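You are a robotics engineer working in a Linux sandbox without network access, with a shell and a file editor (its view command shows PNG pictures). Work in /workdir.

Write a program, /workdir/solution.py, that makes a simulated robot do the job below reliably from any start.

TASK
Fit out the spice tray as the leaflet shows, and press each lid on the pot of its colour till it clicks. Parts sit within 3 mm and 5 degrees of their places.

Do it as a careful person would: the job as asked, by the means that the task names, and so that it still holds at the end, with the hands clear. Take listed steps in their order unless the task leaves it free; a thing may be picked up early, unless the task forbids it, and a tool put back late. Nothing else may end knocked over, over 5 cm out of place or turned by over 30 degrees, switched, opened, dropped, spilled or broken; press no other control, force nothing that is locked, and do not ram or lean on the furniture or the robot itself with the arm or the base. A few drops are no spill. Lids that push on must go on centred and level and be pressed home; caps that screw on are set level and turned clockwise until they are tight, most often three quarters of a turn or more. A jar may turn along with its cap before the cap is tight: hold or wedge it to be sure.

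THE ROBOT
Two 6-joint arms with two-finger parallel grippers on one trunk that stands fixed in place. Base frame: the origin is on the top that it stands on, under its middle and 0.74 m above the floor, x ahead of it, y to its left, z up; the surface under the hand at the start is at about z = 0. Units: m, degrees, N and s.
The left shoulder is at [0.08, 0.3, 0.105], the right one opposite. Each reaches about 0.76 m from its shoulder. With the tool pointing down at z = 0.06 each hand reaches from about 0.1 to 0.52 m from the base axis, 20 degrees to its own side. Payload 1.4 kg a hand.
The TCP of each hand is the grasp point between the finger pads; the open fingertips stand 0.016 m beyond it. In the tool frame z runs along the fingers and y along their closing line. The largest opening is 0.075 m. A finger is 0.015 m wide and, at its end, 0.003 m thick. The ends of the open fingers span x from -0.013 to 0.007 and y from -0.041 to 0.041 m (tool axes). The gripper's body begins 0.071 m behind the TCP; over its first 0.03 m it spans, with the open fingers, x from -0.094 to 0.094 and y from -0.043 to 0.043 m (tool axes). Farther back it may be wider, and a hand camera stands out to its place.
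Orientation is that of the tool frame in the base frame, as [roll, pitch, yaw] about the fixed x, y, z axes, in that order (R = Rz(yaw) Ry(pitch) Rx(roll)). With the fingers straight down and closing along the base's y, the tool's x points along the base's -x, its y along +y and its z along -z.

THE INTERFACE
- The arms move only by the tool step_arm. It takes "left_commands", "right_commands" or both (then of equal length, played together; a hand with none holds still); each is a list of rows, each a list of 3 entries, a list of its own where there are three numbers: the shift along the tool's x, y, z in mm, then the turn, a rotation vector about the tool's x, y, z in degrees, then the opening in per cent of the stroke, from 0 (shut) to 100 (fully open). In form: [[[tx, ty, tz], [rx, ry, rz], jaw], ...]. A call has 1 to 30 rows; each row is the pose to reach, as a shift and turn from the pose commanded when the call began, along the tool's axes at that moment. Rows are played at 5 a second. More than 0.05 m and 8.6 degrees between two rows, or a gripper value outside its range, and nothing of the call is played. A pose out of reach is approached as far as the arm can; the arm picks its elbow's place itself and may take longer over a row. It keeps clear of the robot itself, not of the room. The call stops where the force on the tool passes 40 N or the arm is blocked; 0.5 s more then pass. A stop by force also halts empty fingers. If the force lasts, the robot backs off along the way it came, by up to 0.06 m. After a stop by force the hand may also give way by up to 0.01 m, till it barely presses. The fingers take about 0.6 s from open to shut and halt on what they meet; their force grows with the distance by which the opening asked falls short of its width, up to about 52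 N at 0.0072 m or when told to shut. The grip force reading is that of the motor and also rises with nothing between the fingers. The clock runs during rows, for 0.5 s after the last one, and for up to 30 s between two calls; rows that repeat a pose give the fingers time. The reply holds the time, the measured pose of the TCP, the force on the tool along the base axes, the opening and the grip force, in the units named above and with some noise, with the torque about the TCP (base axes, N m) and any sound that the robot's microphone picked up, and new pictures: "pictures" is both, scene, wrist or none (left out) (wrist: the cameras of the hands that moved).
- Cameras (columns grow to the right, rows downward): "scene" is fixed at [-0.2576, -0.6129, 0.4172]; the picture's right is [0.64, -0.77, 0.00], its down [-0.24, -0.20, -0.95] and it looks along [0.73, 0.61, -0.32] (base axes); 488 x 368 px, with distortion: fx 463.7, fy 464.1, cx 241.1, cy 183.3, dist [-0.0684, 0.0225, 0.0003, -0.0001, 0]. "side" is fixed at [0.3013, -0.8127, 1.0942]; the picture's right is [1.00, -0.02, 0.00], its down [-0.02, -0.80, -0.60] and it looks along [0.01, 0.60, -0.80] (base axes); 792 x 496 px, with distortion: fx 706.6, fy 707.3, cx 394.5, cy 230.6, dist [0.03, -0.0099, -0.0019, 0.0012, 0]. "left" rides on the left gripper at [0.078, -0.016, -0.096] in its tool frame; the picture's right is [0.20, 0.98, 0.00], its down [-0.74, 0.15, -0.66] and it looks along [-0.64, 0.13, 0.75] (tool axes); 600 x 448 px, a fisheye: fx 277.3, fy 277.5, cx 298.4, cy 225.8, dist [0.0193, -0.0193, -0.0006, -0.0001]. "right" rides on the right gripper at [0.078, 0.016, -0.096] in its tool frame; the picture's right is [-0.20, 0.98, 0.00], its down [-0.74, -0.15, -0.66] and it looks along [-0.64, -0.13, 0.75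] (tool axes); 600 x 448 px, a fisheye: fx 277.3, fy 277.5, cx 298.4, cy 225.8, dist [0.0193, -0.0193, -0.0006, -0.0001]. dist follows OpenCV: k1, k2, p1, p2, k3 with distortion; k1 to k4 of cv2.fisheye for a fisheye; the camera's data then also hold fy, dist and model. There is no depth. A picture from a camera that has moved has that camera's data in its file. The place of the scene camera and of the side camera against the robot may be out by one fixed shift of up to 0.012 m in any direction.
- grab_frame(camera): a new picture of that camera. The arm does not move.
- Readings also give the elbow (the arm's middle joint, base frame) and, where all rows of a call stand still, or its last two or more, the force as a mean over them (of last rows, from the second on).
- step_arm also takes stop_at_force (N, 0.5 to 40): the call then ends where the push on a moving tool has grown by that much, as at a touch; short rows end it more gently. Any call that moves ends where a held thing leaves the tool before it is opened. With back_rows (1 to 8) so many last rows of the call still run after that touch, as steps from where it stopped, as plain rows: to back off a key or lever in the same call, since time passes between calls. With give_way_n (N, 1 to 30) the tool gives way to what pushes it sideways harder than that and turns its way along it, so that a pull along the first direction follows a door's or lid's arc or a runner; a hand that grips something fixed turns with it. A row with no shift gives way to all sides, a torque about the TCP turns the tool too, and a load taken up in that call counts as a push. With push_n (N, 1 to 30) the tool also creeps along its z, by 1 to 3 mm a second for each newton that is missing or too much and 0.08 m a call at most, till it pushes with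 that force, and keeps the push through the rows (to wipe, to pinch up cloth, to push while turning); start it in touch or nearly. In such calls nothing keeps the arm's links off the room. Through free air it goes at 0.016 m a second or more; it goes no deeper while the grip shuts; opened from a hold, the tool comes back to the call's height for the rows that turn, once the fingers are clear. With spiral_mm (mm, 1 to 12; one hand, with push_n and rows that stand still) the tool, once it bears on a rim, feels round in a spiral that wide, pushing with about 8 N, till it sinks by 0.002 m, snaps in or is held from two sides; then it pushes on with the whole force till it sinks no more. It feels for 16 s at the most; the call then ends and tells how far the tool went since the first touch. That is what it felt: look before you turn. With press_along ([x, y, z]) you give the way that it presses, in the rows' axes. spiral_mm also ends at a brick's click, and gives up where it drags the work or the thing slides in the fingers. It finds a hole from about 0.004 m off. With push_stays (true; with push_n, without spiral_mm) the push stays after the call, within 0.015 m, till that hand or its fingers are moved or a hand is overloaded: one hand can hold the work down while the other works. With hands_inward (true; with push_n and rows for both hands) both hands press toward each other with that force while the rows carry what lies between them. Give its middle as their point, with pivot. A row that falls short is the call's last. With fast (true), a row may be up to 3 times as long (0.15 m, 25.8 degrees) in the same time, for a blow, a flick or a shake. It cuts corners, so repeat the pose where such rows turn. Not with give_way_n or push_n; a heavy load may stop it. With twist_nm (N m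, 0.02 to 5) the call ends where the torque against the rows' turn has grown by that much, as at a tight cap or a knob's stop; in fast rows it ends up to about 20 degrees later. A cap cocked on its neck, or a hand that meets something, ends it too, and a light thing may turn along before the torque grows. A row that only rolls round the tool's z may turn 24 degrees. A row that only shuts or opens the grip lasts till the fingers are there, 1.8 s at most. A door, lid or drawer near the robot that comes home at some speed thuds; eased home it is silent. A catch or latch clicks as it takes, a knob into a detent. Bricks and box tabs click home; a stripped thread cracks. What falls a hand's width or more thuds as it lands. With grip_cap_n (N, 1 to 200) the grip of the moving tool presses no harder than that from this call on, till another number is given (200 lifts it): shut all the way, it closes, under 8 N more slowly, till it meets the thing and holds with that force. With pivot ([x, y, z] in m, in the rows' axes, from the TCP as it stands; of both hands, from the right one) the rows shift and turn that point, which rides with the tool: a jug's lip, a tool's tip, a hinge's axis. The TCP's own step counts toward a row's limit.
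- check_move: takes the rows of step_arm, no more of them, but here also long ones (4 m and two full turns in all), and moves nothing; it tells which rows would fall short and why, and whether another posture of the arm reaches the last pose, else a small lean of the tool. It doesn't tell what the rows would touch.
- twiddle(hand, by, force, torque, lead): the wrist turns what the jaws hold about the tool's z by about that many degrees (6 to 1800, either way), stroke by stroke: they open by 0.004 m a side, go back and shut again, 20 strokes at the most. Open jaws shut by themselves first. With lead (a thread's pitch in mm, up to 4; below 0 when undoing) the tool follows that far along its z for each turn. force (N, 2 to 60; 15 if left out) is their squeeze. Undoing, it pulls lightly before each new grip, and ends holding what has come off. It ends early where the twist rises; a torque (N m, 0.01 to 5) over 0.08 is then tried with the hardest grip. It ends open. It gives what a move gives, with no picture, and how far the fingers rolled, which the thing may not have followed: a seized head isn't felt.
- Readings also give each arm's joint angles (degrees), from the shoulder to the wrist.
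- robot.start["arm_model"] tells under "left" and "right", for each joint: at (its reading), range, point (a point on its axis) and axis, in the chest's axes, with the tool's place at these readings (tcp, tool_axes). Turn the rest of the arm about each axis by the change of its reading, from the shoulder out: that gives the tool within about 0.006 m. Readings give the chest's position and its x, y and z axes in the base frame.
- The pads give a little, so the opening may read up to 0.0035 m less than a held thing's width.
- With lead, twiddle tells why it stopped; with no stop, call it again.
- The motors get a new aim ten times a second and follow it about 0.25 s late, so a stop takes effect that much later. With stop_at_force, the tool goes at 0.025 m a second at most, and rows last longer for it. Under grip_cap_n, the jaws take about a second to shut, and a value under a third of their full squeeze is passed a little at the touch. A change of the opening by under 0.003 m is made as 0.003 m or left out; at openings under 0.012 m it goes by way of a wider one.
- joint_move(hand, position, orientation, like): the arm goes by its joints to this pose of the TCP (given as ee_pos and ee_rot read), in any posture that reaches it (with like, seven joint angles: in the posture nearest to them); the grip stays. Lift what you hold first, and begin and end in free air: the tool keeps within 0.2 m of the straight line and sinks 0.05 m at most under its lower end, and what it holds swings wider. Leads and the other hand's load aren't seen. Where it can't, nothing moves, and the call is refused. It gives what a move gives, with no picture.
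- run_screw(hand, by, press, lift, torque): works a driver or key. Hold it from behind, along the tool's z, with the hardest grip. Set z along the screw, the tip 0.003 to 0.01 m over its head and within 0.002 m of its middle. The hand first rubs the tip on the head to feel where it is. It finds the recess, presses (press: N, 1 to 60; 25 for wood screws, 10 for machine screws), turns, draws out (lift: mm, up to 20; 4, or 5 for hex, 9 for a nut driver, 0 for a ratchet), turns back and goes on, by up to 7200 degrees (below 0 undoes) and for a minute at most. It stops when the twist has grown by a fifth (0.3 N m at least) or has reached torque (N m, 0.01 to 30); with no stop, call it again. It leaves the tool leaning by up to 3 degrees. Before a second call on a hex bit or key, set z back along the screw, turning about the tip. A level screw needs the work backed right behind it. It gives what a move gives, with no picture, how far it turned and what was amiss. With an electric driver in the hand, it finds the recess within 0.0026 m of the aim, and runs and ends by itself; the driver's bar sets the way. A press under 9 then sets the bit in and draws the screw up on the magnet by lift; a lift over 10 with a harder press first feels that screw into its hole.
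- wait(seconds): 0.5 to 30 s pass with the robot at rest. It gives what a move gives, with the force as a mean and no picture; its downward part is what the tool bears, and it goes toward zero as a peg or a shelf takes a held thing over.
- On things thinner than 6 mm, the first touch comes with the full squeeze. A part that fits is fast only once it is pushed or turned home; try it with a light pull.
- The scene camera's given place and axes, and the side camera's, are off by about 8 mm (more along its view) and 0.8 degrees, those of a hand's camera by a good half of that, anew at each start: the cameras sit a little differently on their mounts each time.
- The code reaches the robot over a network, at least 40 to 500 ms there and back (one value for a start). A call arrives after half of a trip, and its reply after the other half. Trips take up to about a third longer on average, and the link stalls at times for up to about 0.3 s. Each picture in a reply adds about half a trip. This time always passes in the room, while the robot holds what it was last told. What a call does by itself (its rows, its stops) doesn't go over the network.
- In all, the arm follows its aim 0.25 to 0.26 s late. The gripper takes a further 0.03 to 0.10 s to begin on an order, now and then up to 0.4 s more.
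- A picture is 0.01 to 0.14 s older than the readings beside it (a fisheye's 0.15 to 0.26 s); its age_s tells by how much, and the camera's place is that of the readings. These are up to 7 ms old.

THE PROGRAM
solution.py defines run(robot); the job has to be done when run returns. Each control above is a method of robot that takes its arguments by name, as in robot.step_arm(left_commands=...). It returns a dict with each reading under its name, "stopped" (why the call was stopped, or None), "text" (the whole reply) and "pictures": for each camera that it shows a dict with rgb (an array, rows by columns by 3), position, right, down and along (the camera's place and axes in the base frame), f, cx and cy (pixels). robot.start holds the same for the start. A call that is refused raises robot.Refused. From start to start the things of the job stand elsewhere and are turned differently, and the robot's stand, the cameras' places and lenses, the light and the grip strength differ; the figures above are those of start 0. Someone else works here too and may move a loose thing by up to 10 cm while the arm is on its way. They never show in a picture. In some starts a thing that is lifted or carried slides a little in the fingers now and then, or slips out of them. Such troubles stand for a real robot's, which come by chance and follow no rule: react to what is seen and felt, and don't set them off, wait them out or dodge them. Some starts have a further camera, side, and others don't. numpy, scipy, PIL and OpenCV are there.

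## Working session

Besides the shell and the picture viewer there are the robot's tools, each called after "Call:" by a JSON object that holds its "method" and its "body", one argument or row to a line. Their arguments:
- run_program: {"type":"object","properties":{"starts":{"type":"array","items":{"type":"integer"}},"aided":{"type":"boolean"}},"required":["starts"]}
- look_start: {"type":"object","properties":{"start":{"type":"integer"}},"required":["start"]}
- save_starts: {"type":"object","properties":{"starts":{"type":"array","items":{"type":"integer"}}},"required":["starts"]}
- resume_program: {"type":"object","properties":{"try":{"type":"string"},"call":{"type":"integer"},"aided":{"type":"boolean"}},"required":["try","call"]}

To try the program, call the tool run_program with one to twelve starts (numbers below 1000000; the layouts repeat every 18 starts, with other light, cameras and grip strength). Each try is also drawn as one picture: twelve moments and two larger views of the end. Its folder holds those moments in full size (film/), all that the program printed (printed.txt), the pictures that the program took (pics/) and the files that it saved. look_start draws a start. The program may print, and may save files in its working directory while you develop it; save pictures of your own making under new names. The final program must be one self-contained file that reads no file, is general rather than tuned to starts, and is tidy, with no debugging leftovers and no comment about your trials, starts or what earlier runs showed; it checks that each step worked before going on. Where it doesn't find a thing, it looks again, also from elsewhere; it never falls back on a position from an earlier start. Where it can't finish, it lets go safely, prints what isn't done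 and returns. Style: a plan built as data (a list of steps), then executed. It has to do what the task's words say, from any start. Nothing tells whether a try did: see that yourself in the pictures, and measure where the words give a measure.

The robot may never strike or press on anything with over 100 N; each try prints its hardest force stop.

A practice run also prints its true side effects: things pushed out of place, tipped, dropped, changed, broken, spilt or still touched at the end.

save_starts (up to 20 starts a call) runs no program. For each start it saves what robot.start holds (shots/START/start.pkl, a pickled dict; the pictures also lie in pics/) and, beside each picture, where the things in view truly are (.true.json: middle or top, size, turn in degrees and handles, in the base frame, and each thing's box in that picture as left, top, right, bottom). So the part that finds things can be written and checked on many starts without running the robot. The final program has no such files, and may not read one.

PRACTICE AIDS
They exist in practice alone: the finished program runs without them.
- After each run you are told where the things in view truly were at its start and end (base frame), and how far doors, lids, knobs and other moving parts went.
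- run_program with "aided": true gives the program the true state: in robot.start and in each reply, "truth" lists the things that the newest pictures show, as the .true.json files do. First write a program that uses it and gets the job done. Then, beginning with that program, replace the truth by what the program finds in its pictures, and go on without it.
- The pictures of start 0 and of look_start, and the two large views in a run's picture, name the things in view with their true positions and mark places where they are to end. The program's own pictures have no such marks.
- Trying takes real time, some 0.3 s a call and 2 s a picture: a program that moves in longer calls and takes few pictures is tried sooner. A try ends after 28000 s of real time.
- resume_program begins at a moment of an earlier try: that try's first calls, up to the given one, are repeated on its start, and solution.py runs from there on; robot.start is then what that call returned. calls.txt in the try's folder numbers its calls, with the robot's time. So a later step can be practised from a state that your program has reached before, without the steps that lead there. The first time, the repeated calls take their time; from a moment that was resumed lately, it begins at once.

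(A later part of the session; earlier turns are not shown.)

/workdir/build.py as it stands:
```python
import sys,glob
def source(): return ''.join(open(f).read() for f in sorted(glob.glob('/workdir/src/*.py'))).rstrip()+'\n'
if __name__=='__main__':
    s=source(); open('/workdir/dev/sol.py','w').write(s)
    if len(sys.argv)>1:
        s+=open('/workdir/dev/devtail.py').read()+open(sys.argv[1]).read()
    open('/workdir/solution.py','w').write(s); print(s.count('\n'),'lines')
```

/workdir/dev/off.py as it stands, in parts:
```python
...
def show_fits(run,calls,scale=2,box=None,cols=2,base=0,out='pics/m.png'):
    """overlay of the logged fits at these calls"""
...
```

```bash
cd /workdir; cat src/c_vision.py; cat src/g_planning.py
```

```text
# ---------------------------------------------------------------- pictures

class View:
    """A picture of a hand's camera, with the state of the arm when it was taken."""

    def __init__(self, arm, picture):
        self.arm, self.joints, self.width = arm, arm.joints, arm.width
        self.correction = np.eye(4)
        self.focal = np.array([picture["f"], picture["fy"]])
        self.centre = np.array([picture["cx"], picture["cy"]])
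        self.lens = np.r_[picture["dist"][::-1], 1]
        self.image = cv2.GaussianBlur(picture["rgb"].astype(np.float32), (0, 0), 0.6)
        self.image *= arm.balance
        self.masks = {held: self.open_to(held) for held in (False, True)}
        self.likeness = classify(self.image, self.masks[False])

    @property
    def tool(self):
        return self.arm.chain.forward(self.joints + self.arm.offsets)

    @property
    def pose(self):
        return self.correction @ self.tool @ self.arm.mount

    def project(self, points):
        """The pixels of points that are given in the camera's frame."""
        aside = np.hypot(points[..., 0], points[..., 1]) + 1e-12
        angle = np.arctan2(aside, points[..., 2])
        bent = angle * np.polyval(self.lens, np.minimum(angle, 1.3) ** 2)
        return points[..., :2] * (bent / aside)[..., None] * self.focal + self.centre

    def rays(self, pixels):
        """The directions of pixels in the camera's frame."""
        offset = (pixels - self.centre) / self.focal
        angle = bent = norm(offset)[..., None]
        for _ in range(5):
            angle = bent / np.polyval(self.lens, np.minimum(angle, 1.3) ** 2)
        return np.concatenate([unit(offset) * np.sin(angle), np.cos(angle)], -1)

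    def cover(self, mask, points, grow=0):
        """Clear the patch of a mask that points in the camera's frame span."""
        if len(points):
            outline = cv2.convexHull(self.project(points).round().astype(np.int32))
            cv2.fillConvexPoly(mask, outline, 0)
            cv2.polylines(mask, [outline], True, 0, 1 + 2 * grow)

    def open_to(self, held=False):
        """1 where the hand does not hide the room (or a thing that it holds), else 0."""
        mask = np.zeros(self.image.shape[:2], np.float32)
        cv2.circle(mask, tuple(self.centre.round().astype(int)), IMAGE_RADIUS, 1, -1)
        mask[[0, -1]] = mask[:, [0, -1]] = 0
        for part in hand_screens(self.arm.side, self.width, held):
            self.cover(mask, carry(inverse(self.arm.mount), part), 2)
        return mask


IMAGE_RADIUS = 282


def sample(image, pixels):
    """An image's values at pixels; 0 outside it."""
    flat = pixels.reshape(-1, pixels.shape[-2], 2).astype(np.float32)
    values = cv2.remap(image, flat[..., 0], flat[..., 1], cv2.INTER_LINEAR)
    return values.reshape(pixels.shape[:-1] + image.shape[2:])


# How each material looks.  Glow grows with saturation and brightness; tint is saturation
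# without the noise of dark pixels; shade is brightness, without highlights, against that around.
LOOKS = {
    "wood": dict(hue=(29, 48), saturation=(0.28, 0.58), brightness=(0.27, 9)),
    "hollow": dict(hue=(28.5, 42), saturation=(0.44, 9), brightness=(-1, 0.38)),
    "tray": dict(hue=(16, 28.5), saturation=(0.42, 9), glow=(-1, 0.96)),
    "any wood": dict(hue=(-15, 58), saturation=(0.28, 9)),
    "paper": dict(saturation=(-1, 0.17), brightness=(0.5, 9)),
    "board": dict(saturation=(-1, 0.12), brightness=(0.17, 0.47)),
    "green": dict(hue=(105, 150), saturation=(0.31, 9)),
    "yellow": dict(hue=(39, 58), saturation=(0.52, 9), glow=(0.85, 9)),
    "red": dict(hue=(-15, 12), saturation=(0.3, 9)),
    "black": dict(tint=(-1, 0.15), shade=(-1, 0.64)),
    "orange": dict(hue=(12, 30), saturation=(0.4, 9), glow=(0.92, 9)),
    "blue": dict(hue=(200, 240), saturation=(0.3, 9))}
SOFTNESS = dict(hue=5, saturation=0.1, brightness=0.12, glow=0.12, tint=0.08, shade=0.25)


def classify(image, mask):
    """For each material, how much each pixel looks like it, from 0 to 1."""
    hue, saturation, value = cv2.split(cv2.cvtColor(image / 255, cv2.COLOR_RGB2HSV))
    around = cv2.blur(value * mask, (141, 141)) / (cv2.blur(mask, (141, 141)) + 1e-6)
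    traits = dict(hue=(hue + 60) % 360 - 60, saturation=saturation, brightness=value,
                  glow=saturation + 0.6 * value, tint=saturation * value / (value + 0.05),
                  shade=cv2.morphologyEx(value, cv2.MORPH_OPEN, np.ones((5, 5))) / (around + 1e-6))
    return {material: np.prod([
        np.clip(0.5 + np.minimum(traits[name] - low, high - traits[name]) / SOFTNESS[name], 0, 1)
        for name, (low, high) in look.items()], 0) for material, look in LOOKS.items()}


# ---------------------------------------------------------------- fitting models to pictures

def pixel_normals(view, local, points, tangents):
    """The pixels of edge points, and the directions across the edges there."""
    pixels = view.project(carry(local, points))
    ahead = unit(view.project(carry(local, points + 0.1 * MM * tangents)) - pixels)
    return pixels, ahead[:, ::-1] * [1, -1]


def hidden(view, rays, depths, others, motion):
    """Which points (rays in the camera's frame, and depths) lie behind other things.

    The things in the tray are taken along by a motion.
    """
    behind = np.zeros(len(rays), bool)
    for other in others:
        camera = inverse(motion @ other.pose if other.placed else other.pose) @ view.pose
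        towards, turned = other.middle - origin(camera), rotate(camera, rays)
        near = norm(np.cross(turned, towards)) < other.radius
        if near.any():
            behind[near] |= other.cast(origin(camera), turned[near])[0] < depths[near] - MM
    return behind


def visible_edges(view, thing, pose, others):
    """Points on the edges that a view shows clearly, their directions and the two materials."""
    local = inverse(view.pose) @ pose
    eye = origin(inverse(local))
    points, tangents = map(np.concatenate, zip(*(
        edge for solid in thing.solids for edge in solid.edges(eye, thing.step))))
    pixels, across = pixel_normals(view, local, points, tangents)
    probes = view.rays(pixels + np.array([-1.5, -0.04, 0.04, 1.5])[:, None, None] * across)
    depth, material, face = (values.reshape(4, -1) for values in
                             thing.cast(eye, probes.reshape(-1, 3) @ local[:3, :3]))
    sharp = thing.colour != "wood"      # a divider's edges are rounded: only its outline is clear
    surface, distance = 3 * material + face * sharp, norm(points - eye)
    keep = ((abs(depth[1:3].min(0) - distance) < 2 * MM)
            & ((surface[1] != surface[2]) | sharp & (abs(depth[1] - depth[2]) > 3 * MM))
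            & (surface[0] == surface[1]) & (surface[2] == surface[3])
            & (sample(view.masks[thing is view.arm.load], pixels) > 0.9))
    motion = pose @ inverse(thing.pose) if thing.kind == "tray" and thing.pose is not None else np.eye(4)
    keep[keep] = ~hidden(view, probes[1, keep], distance[keep], others, motion)
    return points[keep], tangents[keep], material[1:3, keep]


def seek_edges(view, pixels, across, sides, span):
    """How far from each pixel its edge lies, and how clear it is.

    Over a wide span the edge is where the expected materials meet, over a narrow one
    where the colour changes most.
    """
    offsets = np.arange(-span - 2, span + 2.1, 0.5)
    lines = pixels[:, None] + offsets[:, None] * across[:, None]
    if span > 3:
        profile = sum(sample(view.likeness[MATERIALS[m]], lines)
                      * (1.0 * (sides[1] == m) - (sides[0] == m))[:, None]
                      for m in set(sides.ravel()) - {0}) + 0 * lines[..., 0]
        strength = sum(np.roll(profile, -k, 1) - np.roll(profile, k, 1) for k in (2, 4)) / 1.5
    else:
        sideways = (across[:, ::-1] * [1, -1])[:, None]
        profile = sum(sample(view.image, lines + k * sideways) for k in (-1, 0, 1)) / 3
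        strength = (norm(np.roll(profile, -1, 1) - np.roll(profile, 1, 1))
                    / (norm(profile) + 100) - 0.012) / 0.04
    best = 4 + (strength * np.exp(-0.5 * (offsets / span) ** 2))[:, 4:-4].argmax(1)
    before, peak, after = (strength[np.arange(len(best)), best + k] for k in (-1, 0, 1))
    refined = np.clip((after - before) / np.maximum(2 * peak - before - after, 1e-6), -2, 2)
    return offsets[best] + refined / 4, np.clip(peak, 0, 1)


def fit_edges(views, edges_of, pose, anchor, spread, spans):
    """Move a pose till its edges lie on those in the views.

    The spread tells how far the pose may be out along and about the anchor's axes.
    Returns the pose and the share of its edges that the views bear out.
    """
    step, stiffness = np.zeros(6), np.diag(np.array(spread) ** -2.0)
    for span in spans:
        poses = np.array([anchor @ from_step(step + nudge) @ inverse(anchor) @ pose
                          for nudge in 1e-4 * np.eye(7, 6, -1)])
        found = []
        for view in views:
            local = inverse(view.pose) @ poses
            points, tangents, sides = edges_of(view, poses[0])
            if len(points):
                pixels, across = pixel_normals(view, local[0], points, tangents)
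                slopes = dot(view.project(carry(local[1:], points)) - pixels, across).T / 1e-4
                found.append((slopes, *seek_edges(view, pixels, across, sides, span)))
        if sum(len(part[0]) for part in found) < 20:
            return pose, 0.0
        slopes, gaps, clarity = map(np.concatenate, zip(*found))
        change = np.zeros(6)
        for width in span * np.array([1, 0.6, 0.4, 0.3, 0.2, 0.2, 0.2, 0.2]):
            weights = clarity / (1 + ((gaps - slopes @ change) / width) ** 2) / (span / 2) ** 2
            change = np.linalg.solve(slopes.T * weights @ slopes + stiffness,
                                     slopes.T * weights @ gaps - stiffness @ step)
        step += change
    support = np.mean(clarity * (abs(gaps - slopes @ change) < 0.4 * span))
    return anchor @ from_step(step) @ inverse(anchor) @ pose, support


def fit(views, thing, pose, spread, others, spans, axes=np.eye(4)):
    """Fit a thing to views; the spread is in mm and degrees, along and about the given axes."""
    anchor = frame(axes[:3, :3], origin(pose @ shift(thing.middle)))
    return fit_edges(views, lambda view, now: visible_edges(view, thing, now, others), pose,
                     anchor, np.array(spread) * np.repeat([MM, DEG], 3), spans)


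def refit(views, thing, guesses, spread, others, axes=np.eye(4)):
    """Fit a thing to close views from guess after guess, till two fits agree on a good pose."""
    fits = []
    for guess in guesses:
        fits += [fit(views, thing, guess, spread, others, spans, axes)
                 for spans in ((12, 7, 4, 3, 2, 2), (3, 3, 3, 2, 2))]
        fits.sort(key=score_of, reverse=True)
        (best, support), (rival, _) = fits[:2]
        if support > 0.7 and norm(origin(best - rival)) < MM:
            break
    return fits[0]


def scattered(pose, radius):
    """A pose, and a ring of poses round it."""
    return shift(np.r_[[0 * Z], radius * Tube.circle(1, 1)]) @ pose


# ---------------------------------------------------------------- planning grasps and ways

PINCH = np.array([-1, 0, 10]) * MM      # the point between the pads that is put on a thing
FINGERTIP = np.array([0, 0, 16]) * MM
HOVER = 35 * MM
BARRED = 200                            # the cost of a grasp that is out of the question
SLANT = 22 * MM                         # how much lower a divider's far end goes in than its near end

# The ways to hold each kind of thing: the width between the pads, the place along and up the
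# thing (all mm), the largest tilt of the hand against it (degrees) and a cost.
HOLDS = {
    "pot": [(44, 0, 36.5, 20, 0), (44, 0, 38.5, 50, 0.5), (44, 0, 30, 180, 2)],
    "lid": [(14, 0, 17.5, 20, 0), (14, 0, 19.5, 40, 0.5), (44, 0, 7, 180, 6)],
    "long divider": [(4, -12, 20, 40, 0)],
    "short divider": [(4, -24, 21, 40, 0)]}


@dataclass
class Grasp:
    arm: Arm
    width: float            # of the thing between the pads
    hold: np.ndarray        # the tool's pose in the thing's frame
    pose: np.ndarray        # the thing's pose, turned so that the hold lies as planned
    opening: float          # of the fingers on their way to the thing
    cost: float


def gaps_to(things, points):
    """The least distance of each set of points from the things, up to 30 mm."""
    gaps = np.full(points.shape[:-1], 30 * MM)
    for thing in things:
        near = norm(points - thing.centre) < thing.radius + 30 * MM
        if near.any():
            local = carry(inverse(thing.pose), points[near])
            if thing.kind == "tray":
                distance = np.min([solid.distance(local) for solid in thing.solids], 0)
            else:
                distance = thing.distance(local)
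            gaps[near] = np.minimum(gaps[near], distance)
    return np.minimum(gaps, points[..., 2]).min(-1)


def excess(value, limit, scale):
    return (np.maximum(value - limit, 0) / scale) ** 2


def reach_cost(arm, poses, way):
    """The cost of poses and of backing off from them by a shift; infinite out of reach."""
    margin = np.minimum(arm.margin(poses), arm.margin(shift(way) @ poses))
    cost = (excess(-margin, -12 * DEG, 6 * DEG) + (arm.chain.solve(poses)[..., 5] / 2) ** 2
            + (tilt_of(poses @ FINGERS_DOWN) / (45 * DEG)) ** 2)
    leeway = 2 * DEG if arm.load else 0
    return np.where((margin > 3 * DEG - leeway) & (tilt_of(poses @ FINGERS_DOWN) < 62 * DEG + leeway),
                    cost, np.inf)


def room_cost(arm, poses, way, width, close, others, leeway):
    """The cost of crowding other things at poses and on the way back from them.

    The hand is meant to come close to some things; it only must not touch those.
    """
    points = arm.outline(poses, width)
    points = np.concatenate([points + share * way[..., None, :] for share in (0, 0.4, 1)], -2)
    gaps, narrows = gaps_to(others, points), gaps_to(close, points)
    cloths = 0              # they lie a hand's width beyond the boards
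    for board in (thing for thing in others if thing.kind == "board"):
        outside = points[..., 1] * np.sign(board.centre[1]) - abs(board.centre[1]) - 0.245
        cloths += 10 * np.any((outside > 0) & (points[..., 2] < 0.06), -1)
    feet = norm((abs(points) - abs(arm.chain.base))[..., :2]) + np.maximum(points[..., 2] - 0.11, 0)
    cost = (excess(-gaps, -14 * MM, 6 * MM) + excess(-narrows, -2.5 * MM, 1.5 * MM)
            + excess(-feet.min(-1), -95 * MM, 12 * MM) + cloths)
    least = 0 if arm.load else 2 * MM
    return np.where((gaps > least - leeway) & (narrows > least - MM), cost, np.inf)


def best_poses(arm, poses, way, width, close, others, cost=0, leeway=0):
    """For each row of a table of tool poses: the cost of its best pose, and which that is."""
    way = way + 0 * origin(poses)
    cost = cost + reach_cost(arm, poses, way)
    total, rows = np.full(cost.shape, np.inf), np.arange(len(cost))[:, None]
    for batch in np.array_split(np.argsort(cost, 1), max(1, cost.shape[1] // 8), 1):
        due = np.zeros(cost.shape, bool)
        due[rows, batch] = cost[rows, batch] < total.min(1, keepdims=True)
        if due.any():
            total[due] = cost[due] + room_cost(arm, poses[due], way[due], width, close, others, leeway)
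    return total.min(1), total.argmin(1)


def spins(thing, count):
    """The turns about its own axis that leave a thing as it is."""
    count = count if thing.round else 2
    return turn(Z, np.arange(count) * 2 * np.pi / count)


def nearest_spin(thing, pose, like):
    """Of the poses that look like the given one, the one turned most like another."""
    options = pose @ spins(thing, 720)
    return options[np.argmax(options[:, :3, 0] @ like[:3, 0] + options[:, :3, 1] @ like[:3, 1])]


def release_width(width):
    """How far the fingers open to let go of a thing of a width."""
    return max(width + 5 * MM, 16 * MM)


def best_puts(arm, thing, holds, width, goals, close, others):
    """For each hold: the cost of setting a thing down at the best of the goals, and that goal."""
    poses, costs = goals
    if not thing.round:
        slanted = poses @ shift(HOVER * Z) @ turn(Y, SLANT / thing.radius / 2)
        costs = costs + reach_cost(arm, slanted @ holds[:, None], 0 * Z)
    cost, choice = best_poses(arm, poses @ holds[:, None], HOVER * Z, release_width(width),
                              close, others, costs)
    return cost, poses[choice]


def repeat_cost(thing, poses):
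    """The cost of poses that are much like those of earlier attempts to take a thing."""
    return sum(cost * (distance_between(poses, tried) < 12 * MM) for tried, cost in thing.tried)


def best_grasp(arms, thing, goals, close, others, direct, leeway=0):
    """The best way to take a thing so that it can be set down at one of the goals, or None.

    A direct grasp is one that suits the work in the tray.  With leeway, the fingers open
    less, and may brush what is near.
    """
    options, turned = [], thing.pose @ spins(thing, 36)
    for arm in arms:
        for width, x, z, limit, cost in HOLDS[thing.kind][:2 if direct else None]:
            tilts = np.arange(-limit, limit + 1, 10 if thing.round else 5) * DEG
            holds = shift([x * MM, 0, z * MM]) @ turn(Y, tilts) @ FINGERS_DOWN @ shift(-PINCH)
            poses, opening = turned @ holds[:, None], (width + 16) * MM - leeway
            costs, spin = best_poses(arm, poses, -HOVER * poses[..., :3, 2], opening, [thing],
                                     close + others, repeat_cost(thing, poses), leeway)
            costs += cost + direct * (tilts / (25 * DEG)) ** 2
            able = np.isfinite(costs)
            if able.any():
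                costs[able] += best_puts(arm, thing, holds[able], width * MM, goals, close, others)[0]
                best = costs.argmin()
                options.append(Grasp(arm, width * MM, holds[best], turned[spin[best]], opening,
                                     costs[best]))
    return min((grasp for grasp in options if grasp.cost < np.inf), key=lambda grasp: grasp.cost,
               default=None)


def resting_goals(arms, thing, others):
    """Poses in which a thing may be set aside on a free, flat spot, and their costs.

    Spots that both arms reach well come first.  A thing that cannot be stood up in one go
    is laid down so that the next grasp can do it.
    """
    boards = [other for other in others if other.kind == "board"]
    spots = np.stack(grid(np.arange(0.16, 0.42, 0.015), np.arange(-0.42, 0.42, 0.015), [0.0]), -1)
    patches = spots[:, None] + thing.radius * 1.2 * np.r_[Tube.circle(1, 0.4), [0 * Z]]
    on_board = np.array([gaps_to(boards, patch[:, None] + 10 * MM * Z) < 0 for patch in patches])
    levels = BOARD_TOP * on_board.all(1)
    room = gaps_to([other for other in others if other.kind != "board"],
                   patches + (levels[:, None, None] + 25 * MM) * Z)
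    radii = np.array([norm(spots - arm.chain.base) for arm in arms])
    costs = (excess(radii.max(0), 0.3, 0.15) + excess(-radii.min(0), -0.25, 0.05)
             + excess(-room, -25 * MM, 10 * MM))
    costs[(on_board.any(1) != on_board.all(1)) | (room < 4 * MM)] = np.inf
    poses, prices = [], []
    for _ in range(4):
        best = costs.argmin()
        for tilt, price in RELEASES[thing.kind]:
            for sign in {1, 1 - 2 * (tilt > 0)}:
                turns = turn(Z, np.arange(18) * 20 * DEG) @ turn(Y, sign * tilt * DEG)
                options = thing.rested(shift(spots[best]) @ turns @ shift(-thing.middle), levels[best])
                homeward = unit(arms[radii[:, best].argmin()].chain.base - spots[best])
                poses.append(options)
                prices.append(costs[best] + price + (tilt >= 90) * 8 * (1 - options[:, :3, 2] @ homeward))
        costs[norm(spots - spots[best]) < 0.07] = np.inf
    return np.concatenate(poses), np.concatenate(prices)


# The tilts (degrees) at which each kind of thing may be let go, and their costs.
RELEASES = {"pot": [(0, 0), (12, 1), (24, 4), (90, 25)],
            "lid": [(0, 0), (15, 0.7), (30, 2.5), (45, 6), (60, 12)],
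            "long divider": [(0, 0)], "short divider": [(0, 0)]}
SAFE_HEIGHT = 80 * MM


def route_to(arm, pose, opening, others):
    """A way to a pose on which the shoulder lifts the hand and its load over everything."""
    joints = np.linspace(arm.joints + arm.offsets, arm.chain.solve(pose), 21)
    if norm(origin(pose) - origin(arm.pose)) < 20 * MM and np.ptp(joints, axis=0).max() < 15 * DEG:
        return np.array([arm.pose, pose])
    lifts = np.arange(0, 42, 3) * DEG
    raised = joints[:, None] - lifts[:, None] * np.eye(6)[1]
    poses = arm.chain.forward(raised)
    points = arm.outline(poses, max(opening, arm.width))
    if arm.load:
        points = np.concatenate([points, carry(poses @ arm.grip, arm.load.corners)], -2)
    slack = np.minimum(gaps_to(others, points) - 15 * MM, points[..., 2].min(-1) - SAFE_HEIGHT)
    slack[arm.chain.margin(raised - arm.offsets) < np.minimum(
        arm.chain.margin(joints - arm.offsets), 2 * DEG)[:, None] - 1e-6] = -1
    lift = lifts[np.minimum(slack, 0).argmax(1)]
    lift = np.max(lift - 1.5 * DEG * abs(np.arange(21) - np.arange(21)[:, None]), 1)
    joints = np.r_[joints[:1], joints - lift[:, None] * np.eye(6)[1], joints[-1:]]
    return arm.chain.forward(joints)
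```

```bash
cd /workdir; cat > /tmp/a.py <<'E'
from off import *
ims=[]
for run,calls in (('036_start90',[352,364,372]),('036_start102',[634,635,645])):
    show_fits(run,calls,scale=1,cols=3,out='pics/m_%s.png'%run)
    ims.append(cv2.imread('pics/m_%s.png'%run))
cv2.imwrite('pics/m.png',np.vstack(ims))
E
PYTHONPATH=dev python /tmp/a.py
```

```text
Traceback (most recent call last):
  File "/tmp/a.py", line 1, in <module>
    from off import *
  File "/workdir/dev/off.py", line 4, in <module>
    from sol import *
  File "/tmp/sol.py", line 11, in <module>
    import cv2
ModuleNotFoundError: No module named 'cv2'
```

View /workdir/pics/m.png

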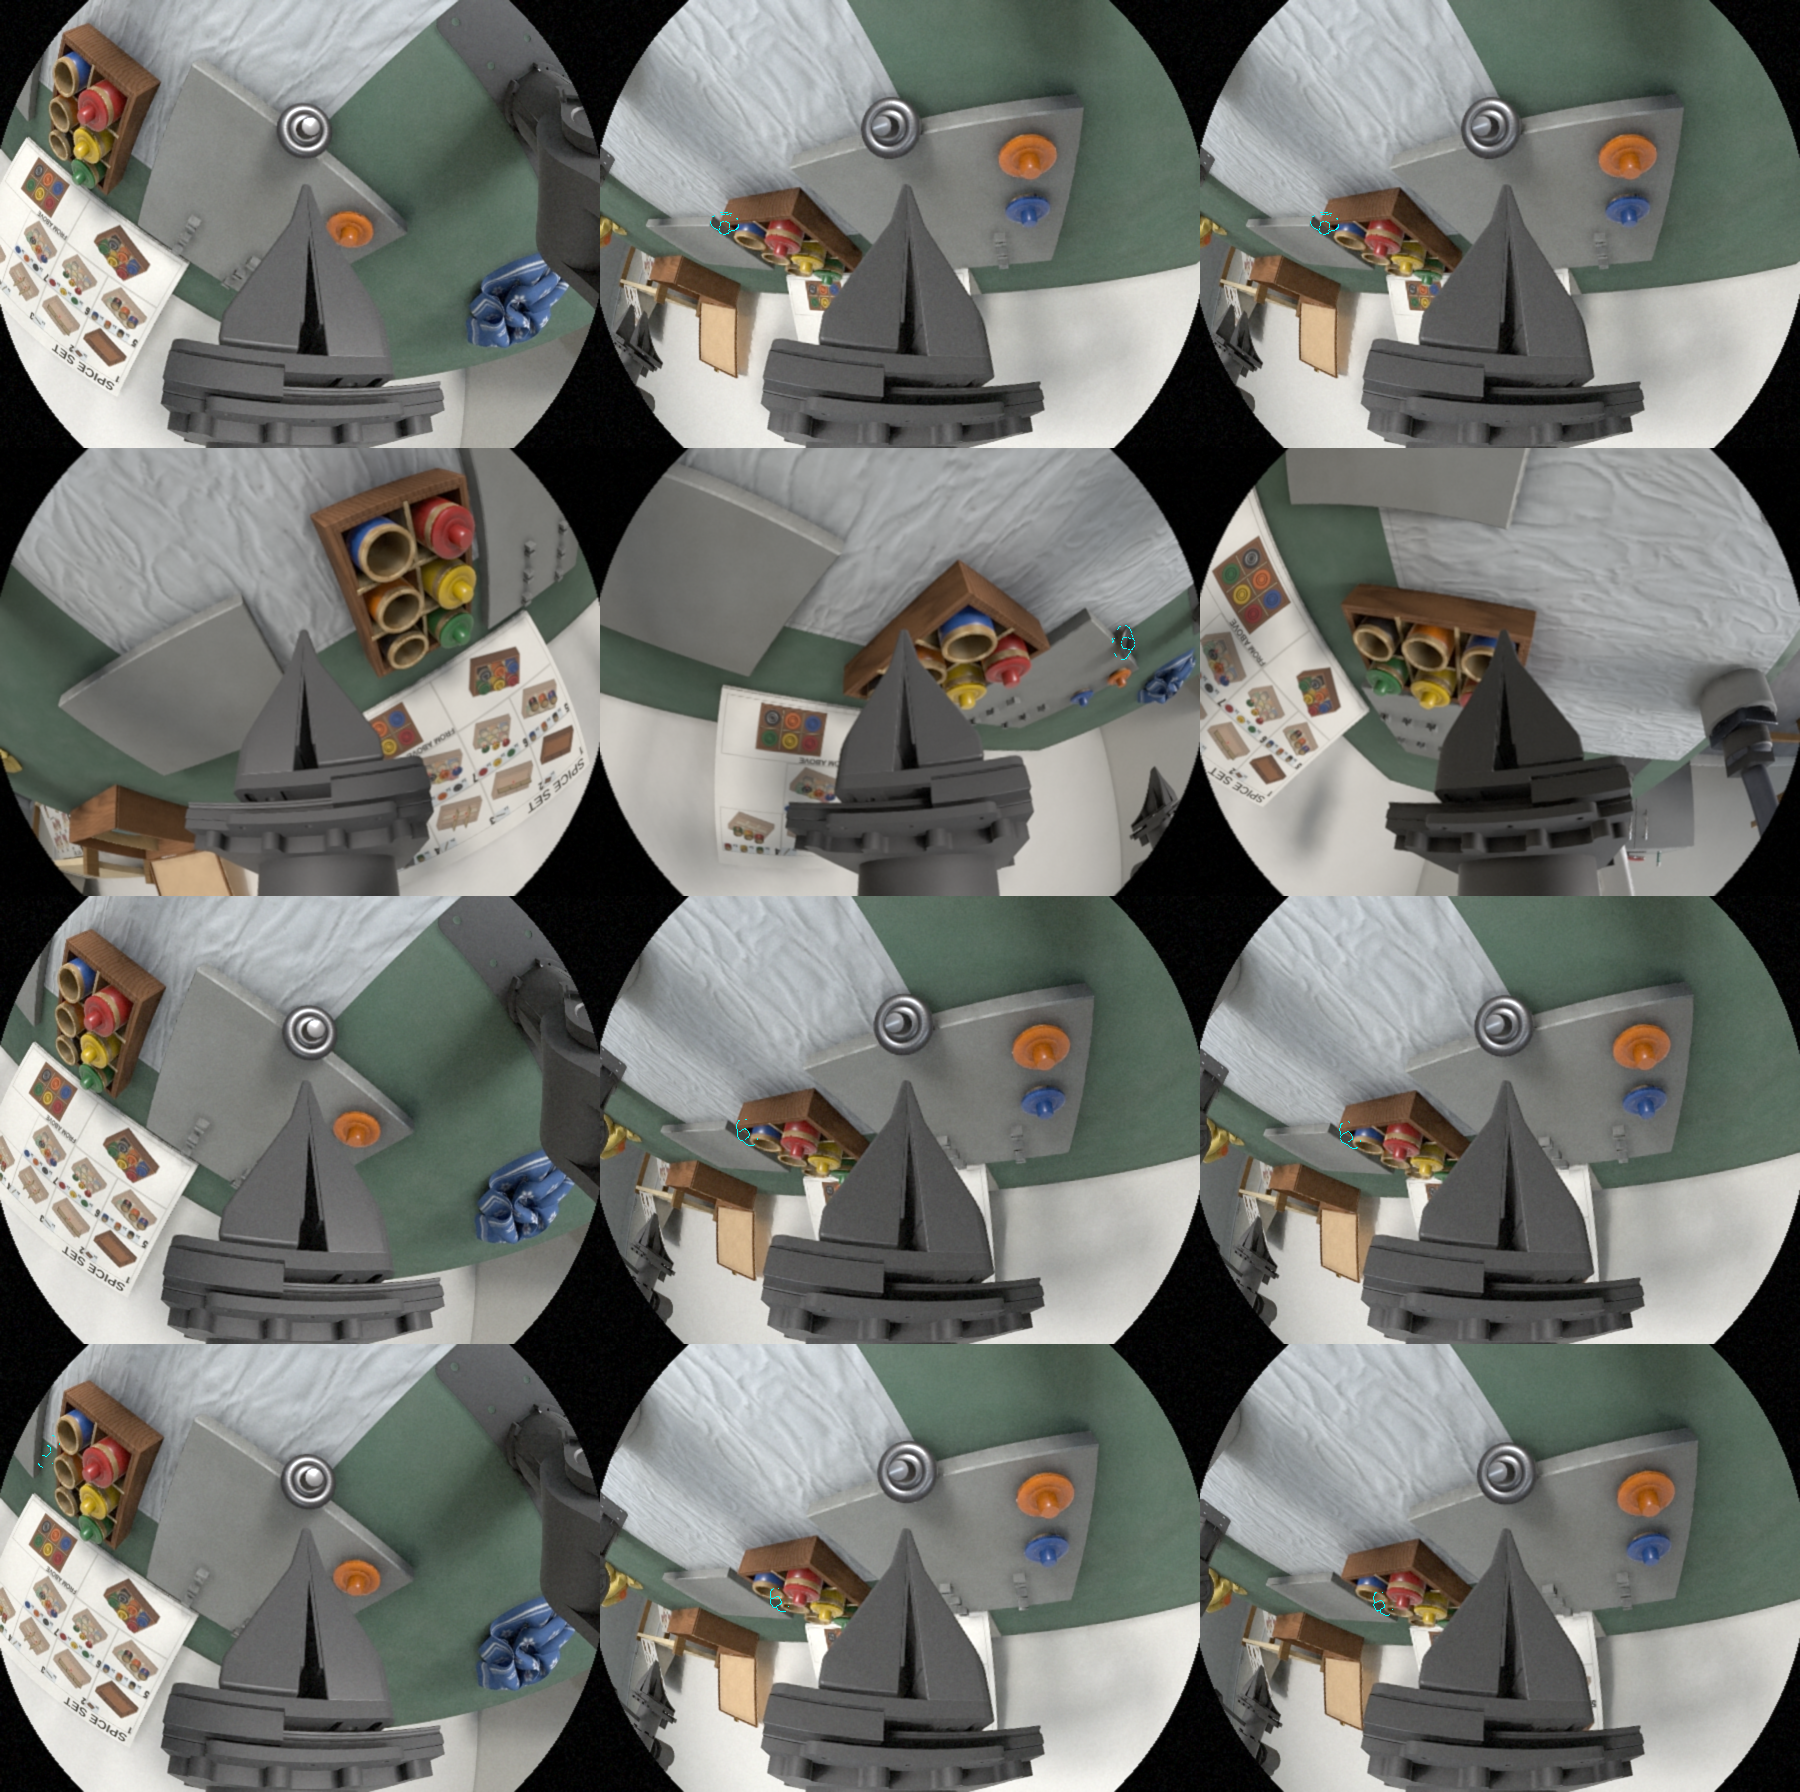

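```bash
cd /workdir; sed -i '1i import sys; sys.path.insert(0,"/workdir/dev")' /tmp/a.py; python /tmp/a.py && echo ok
```

```text
ok
```

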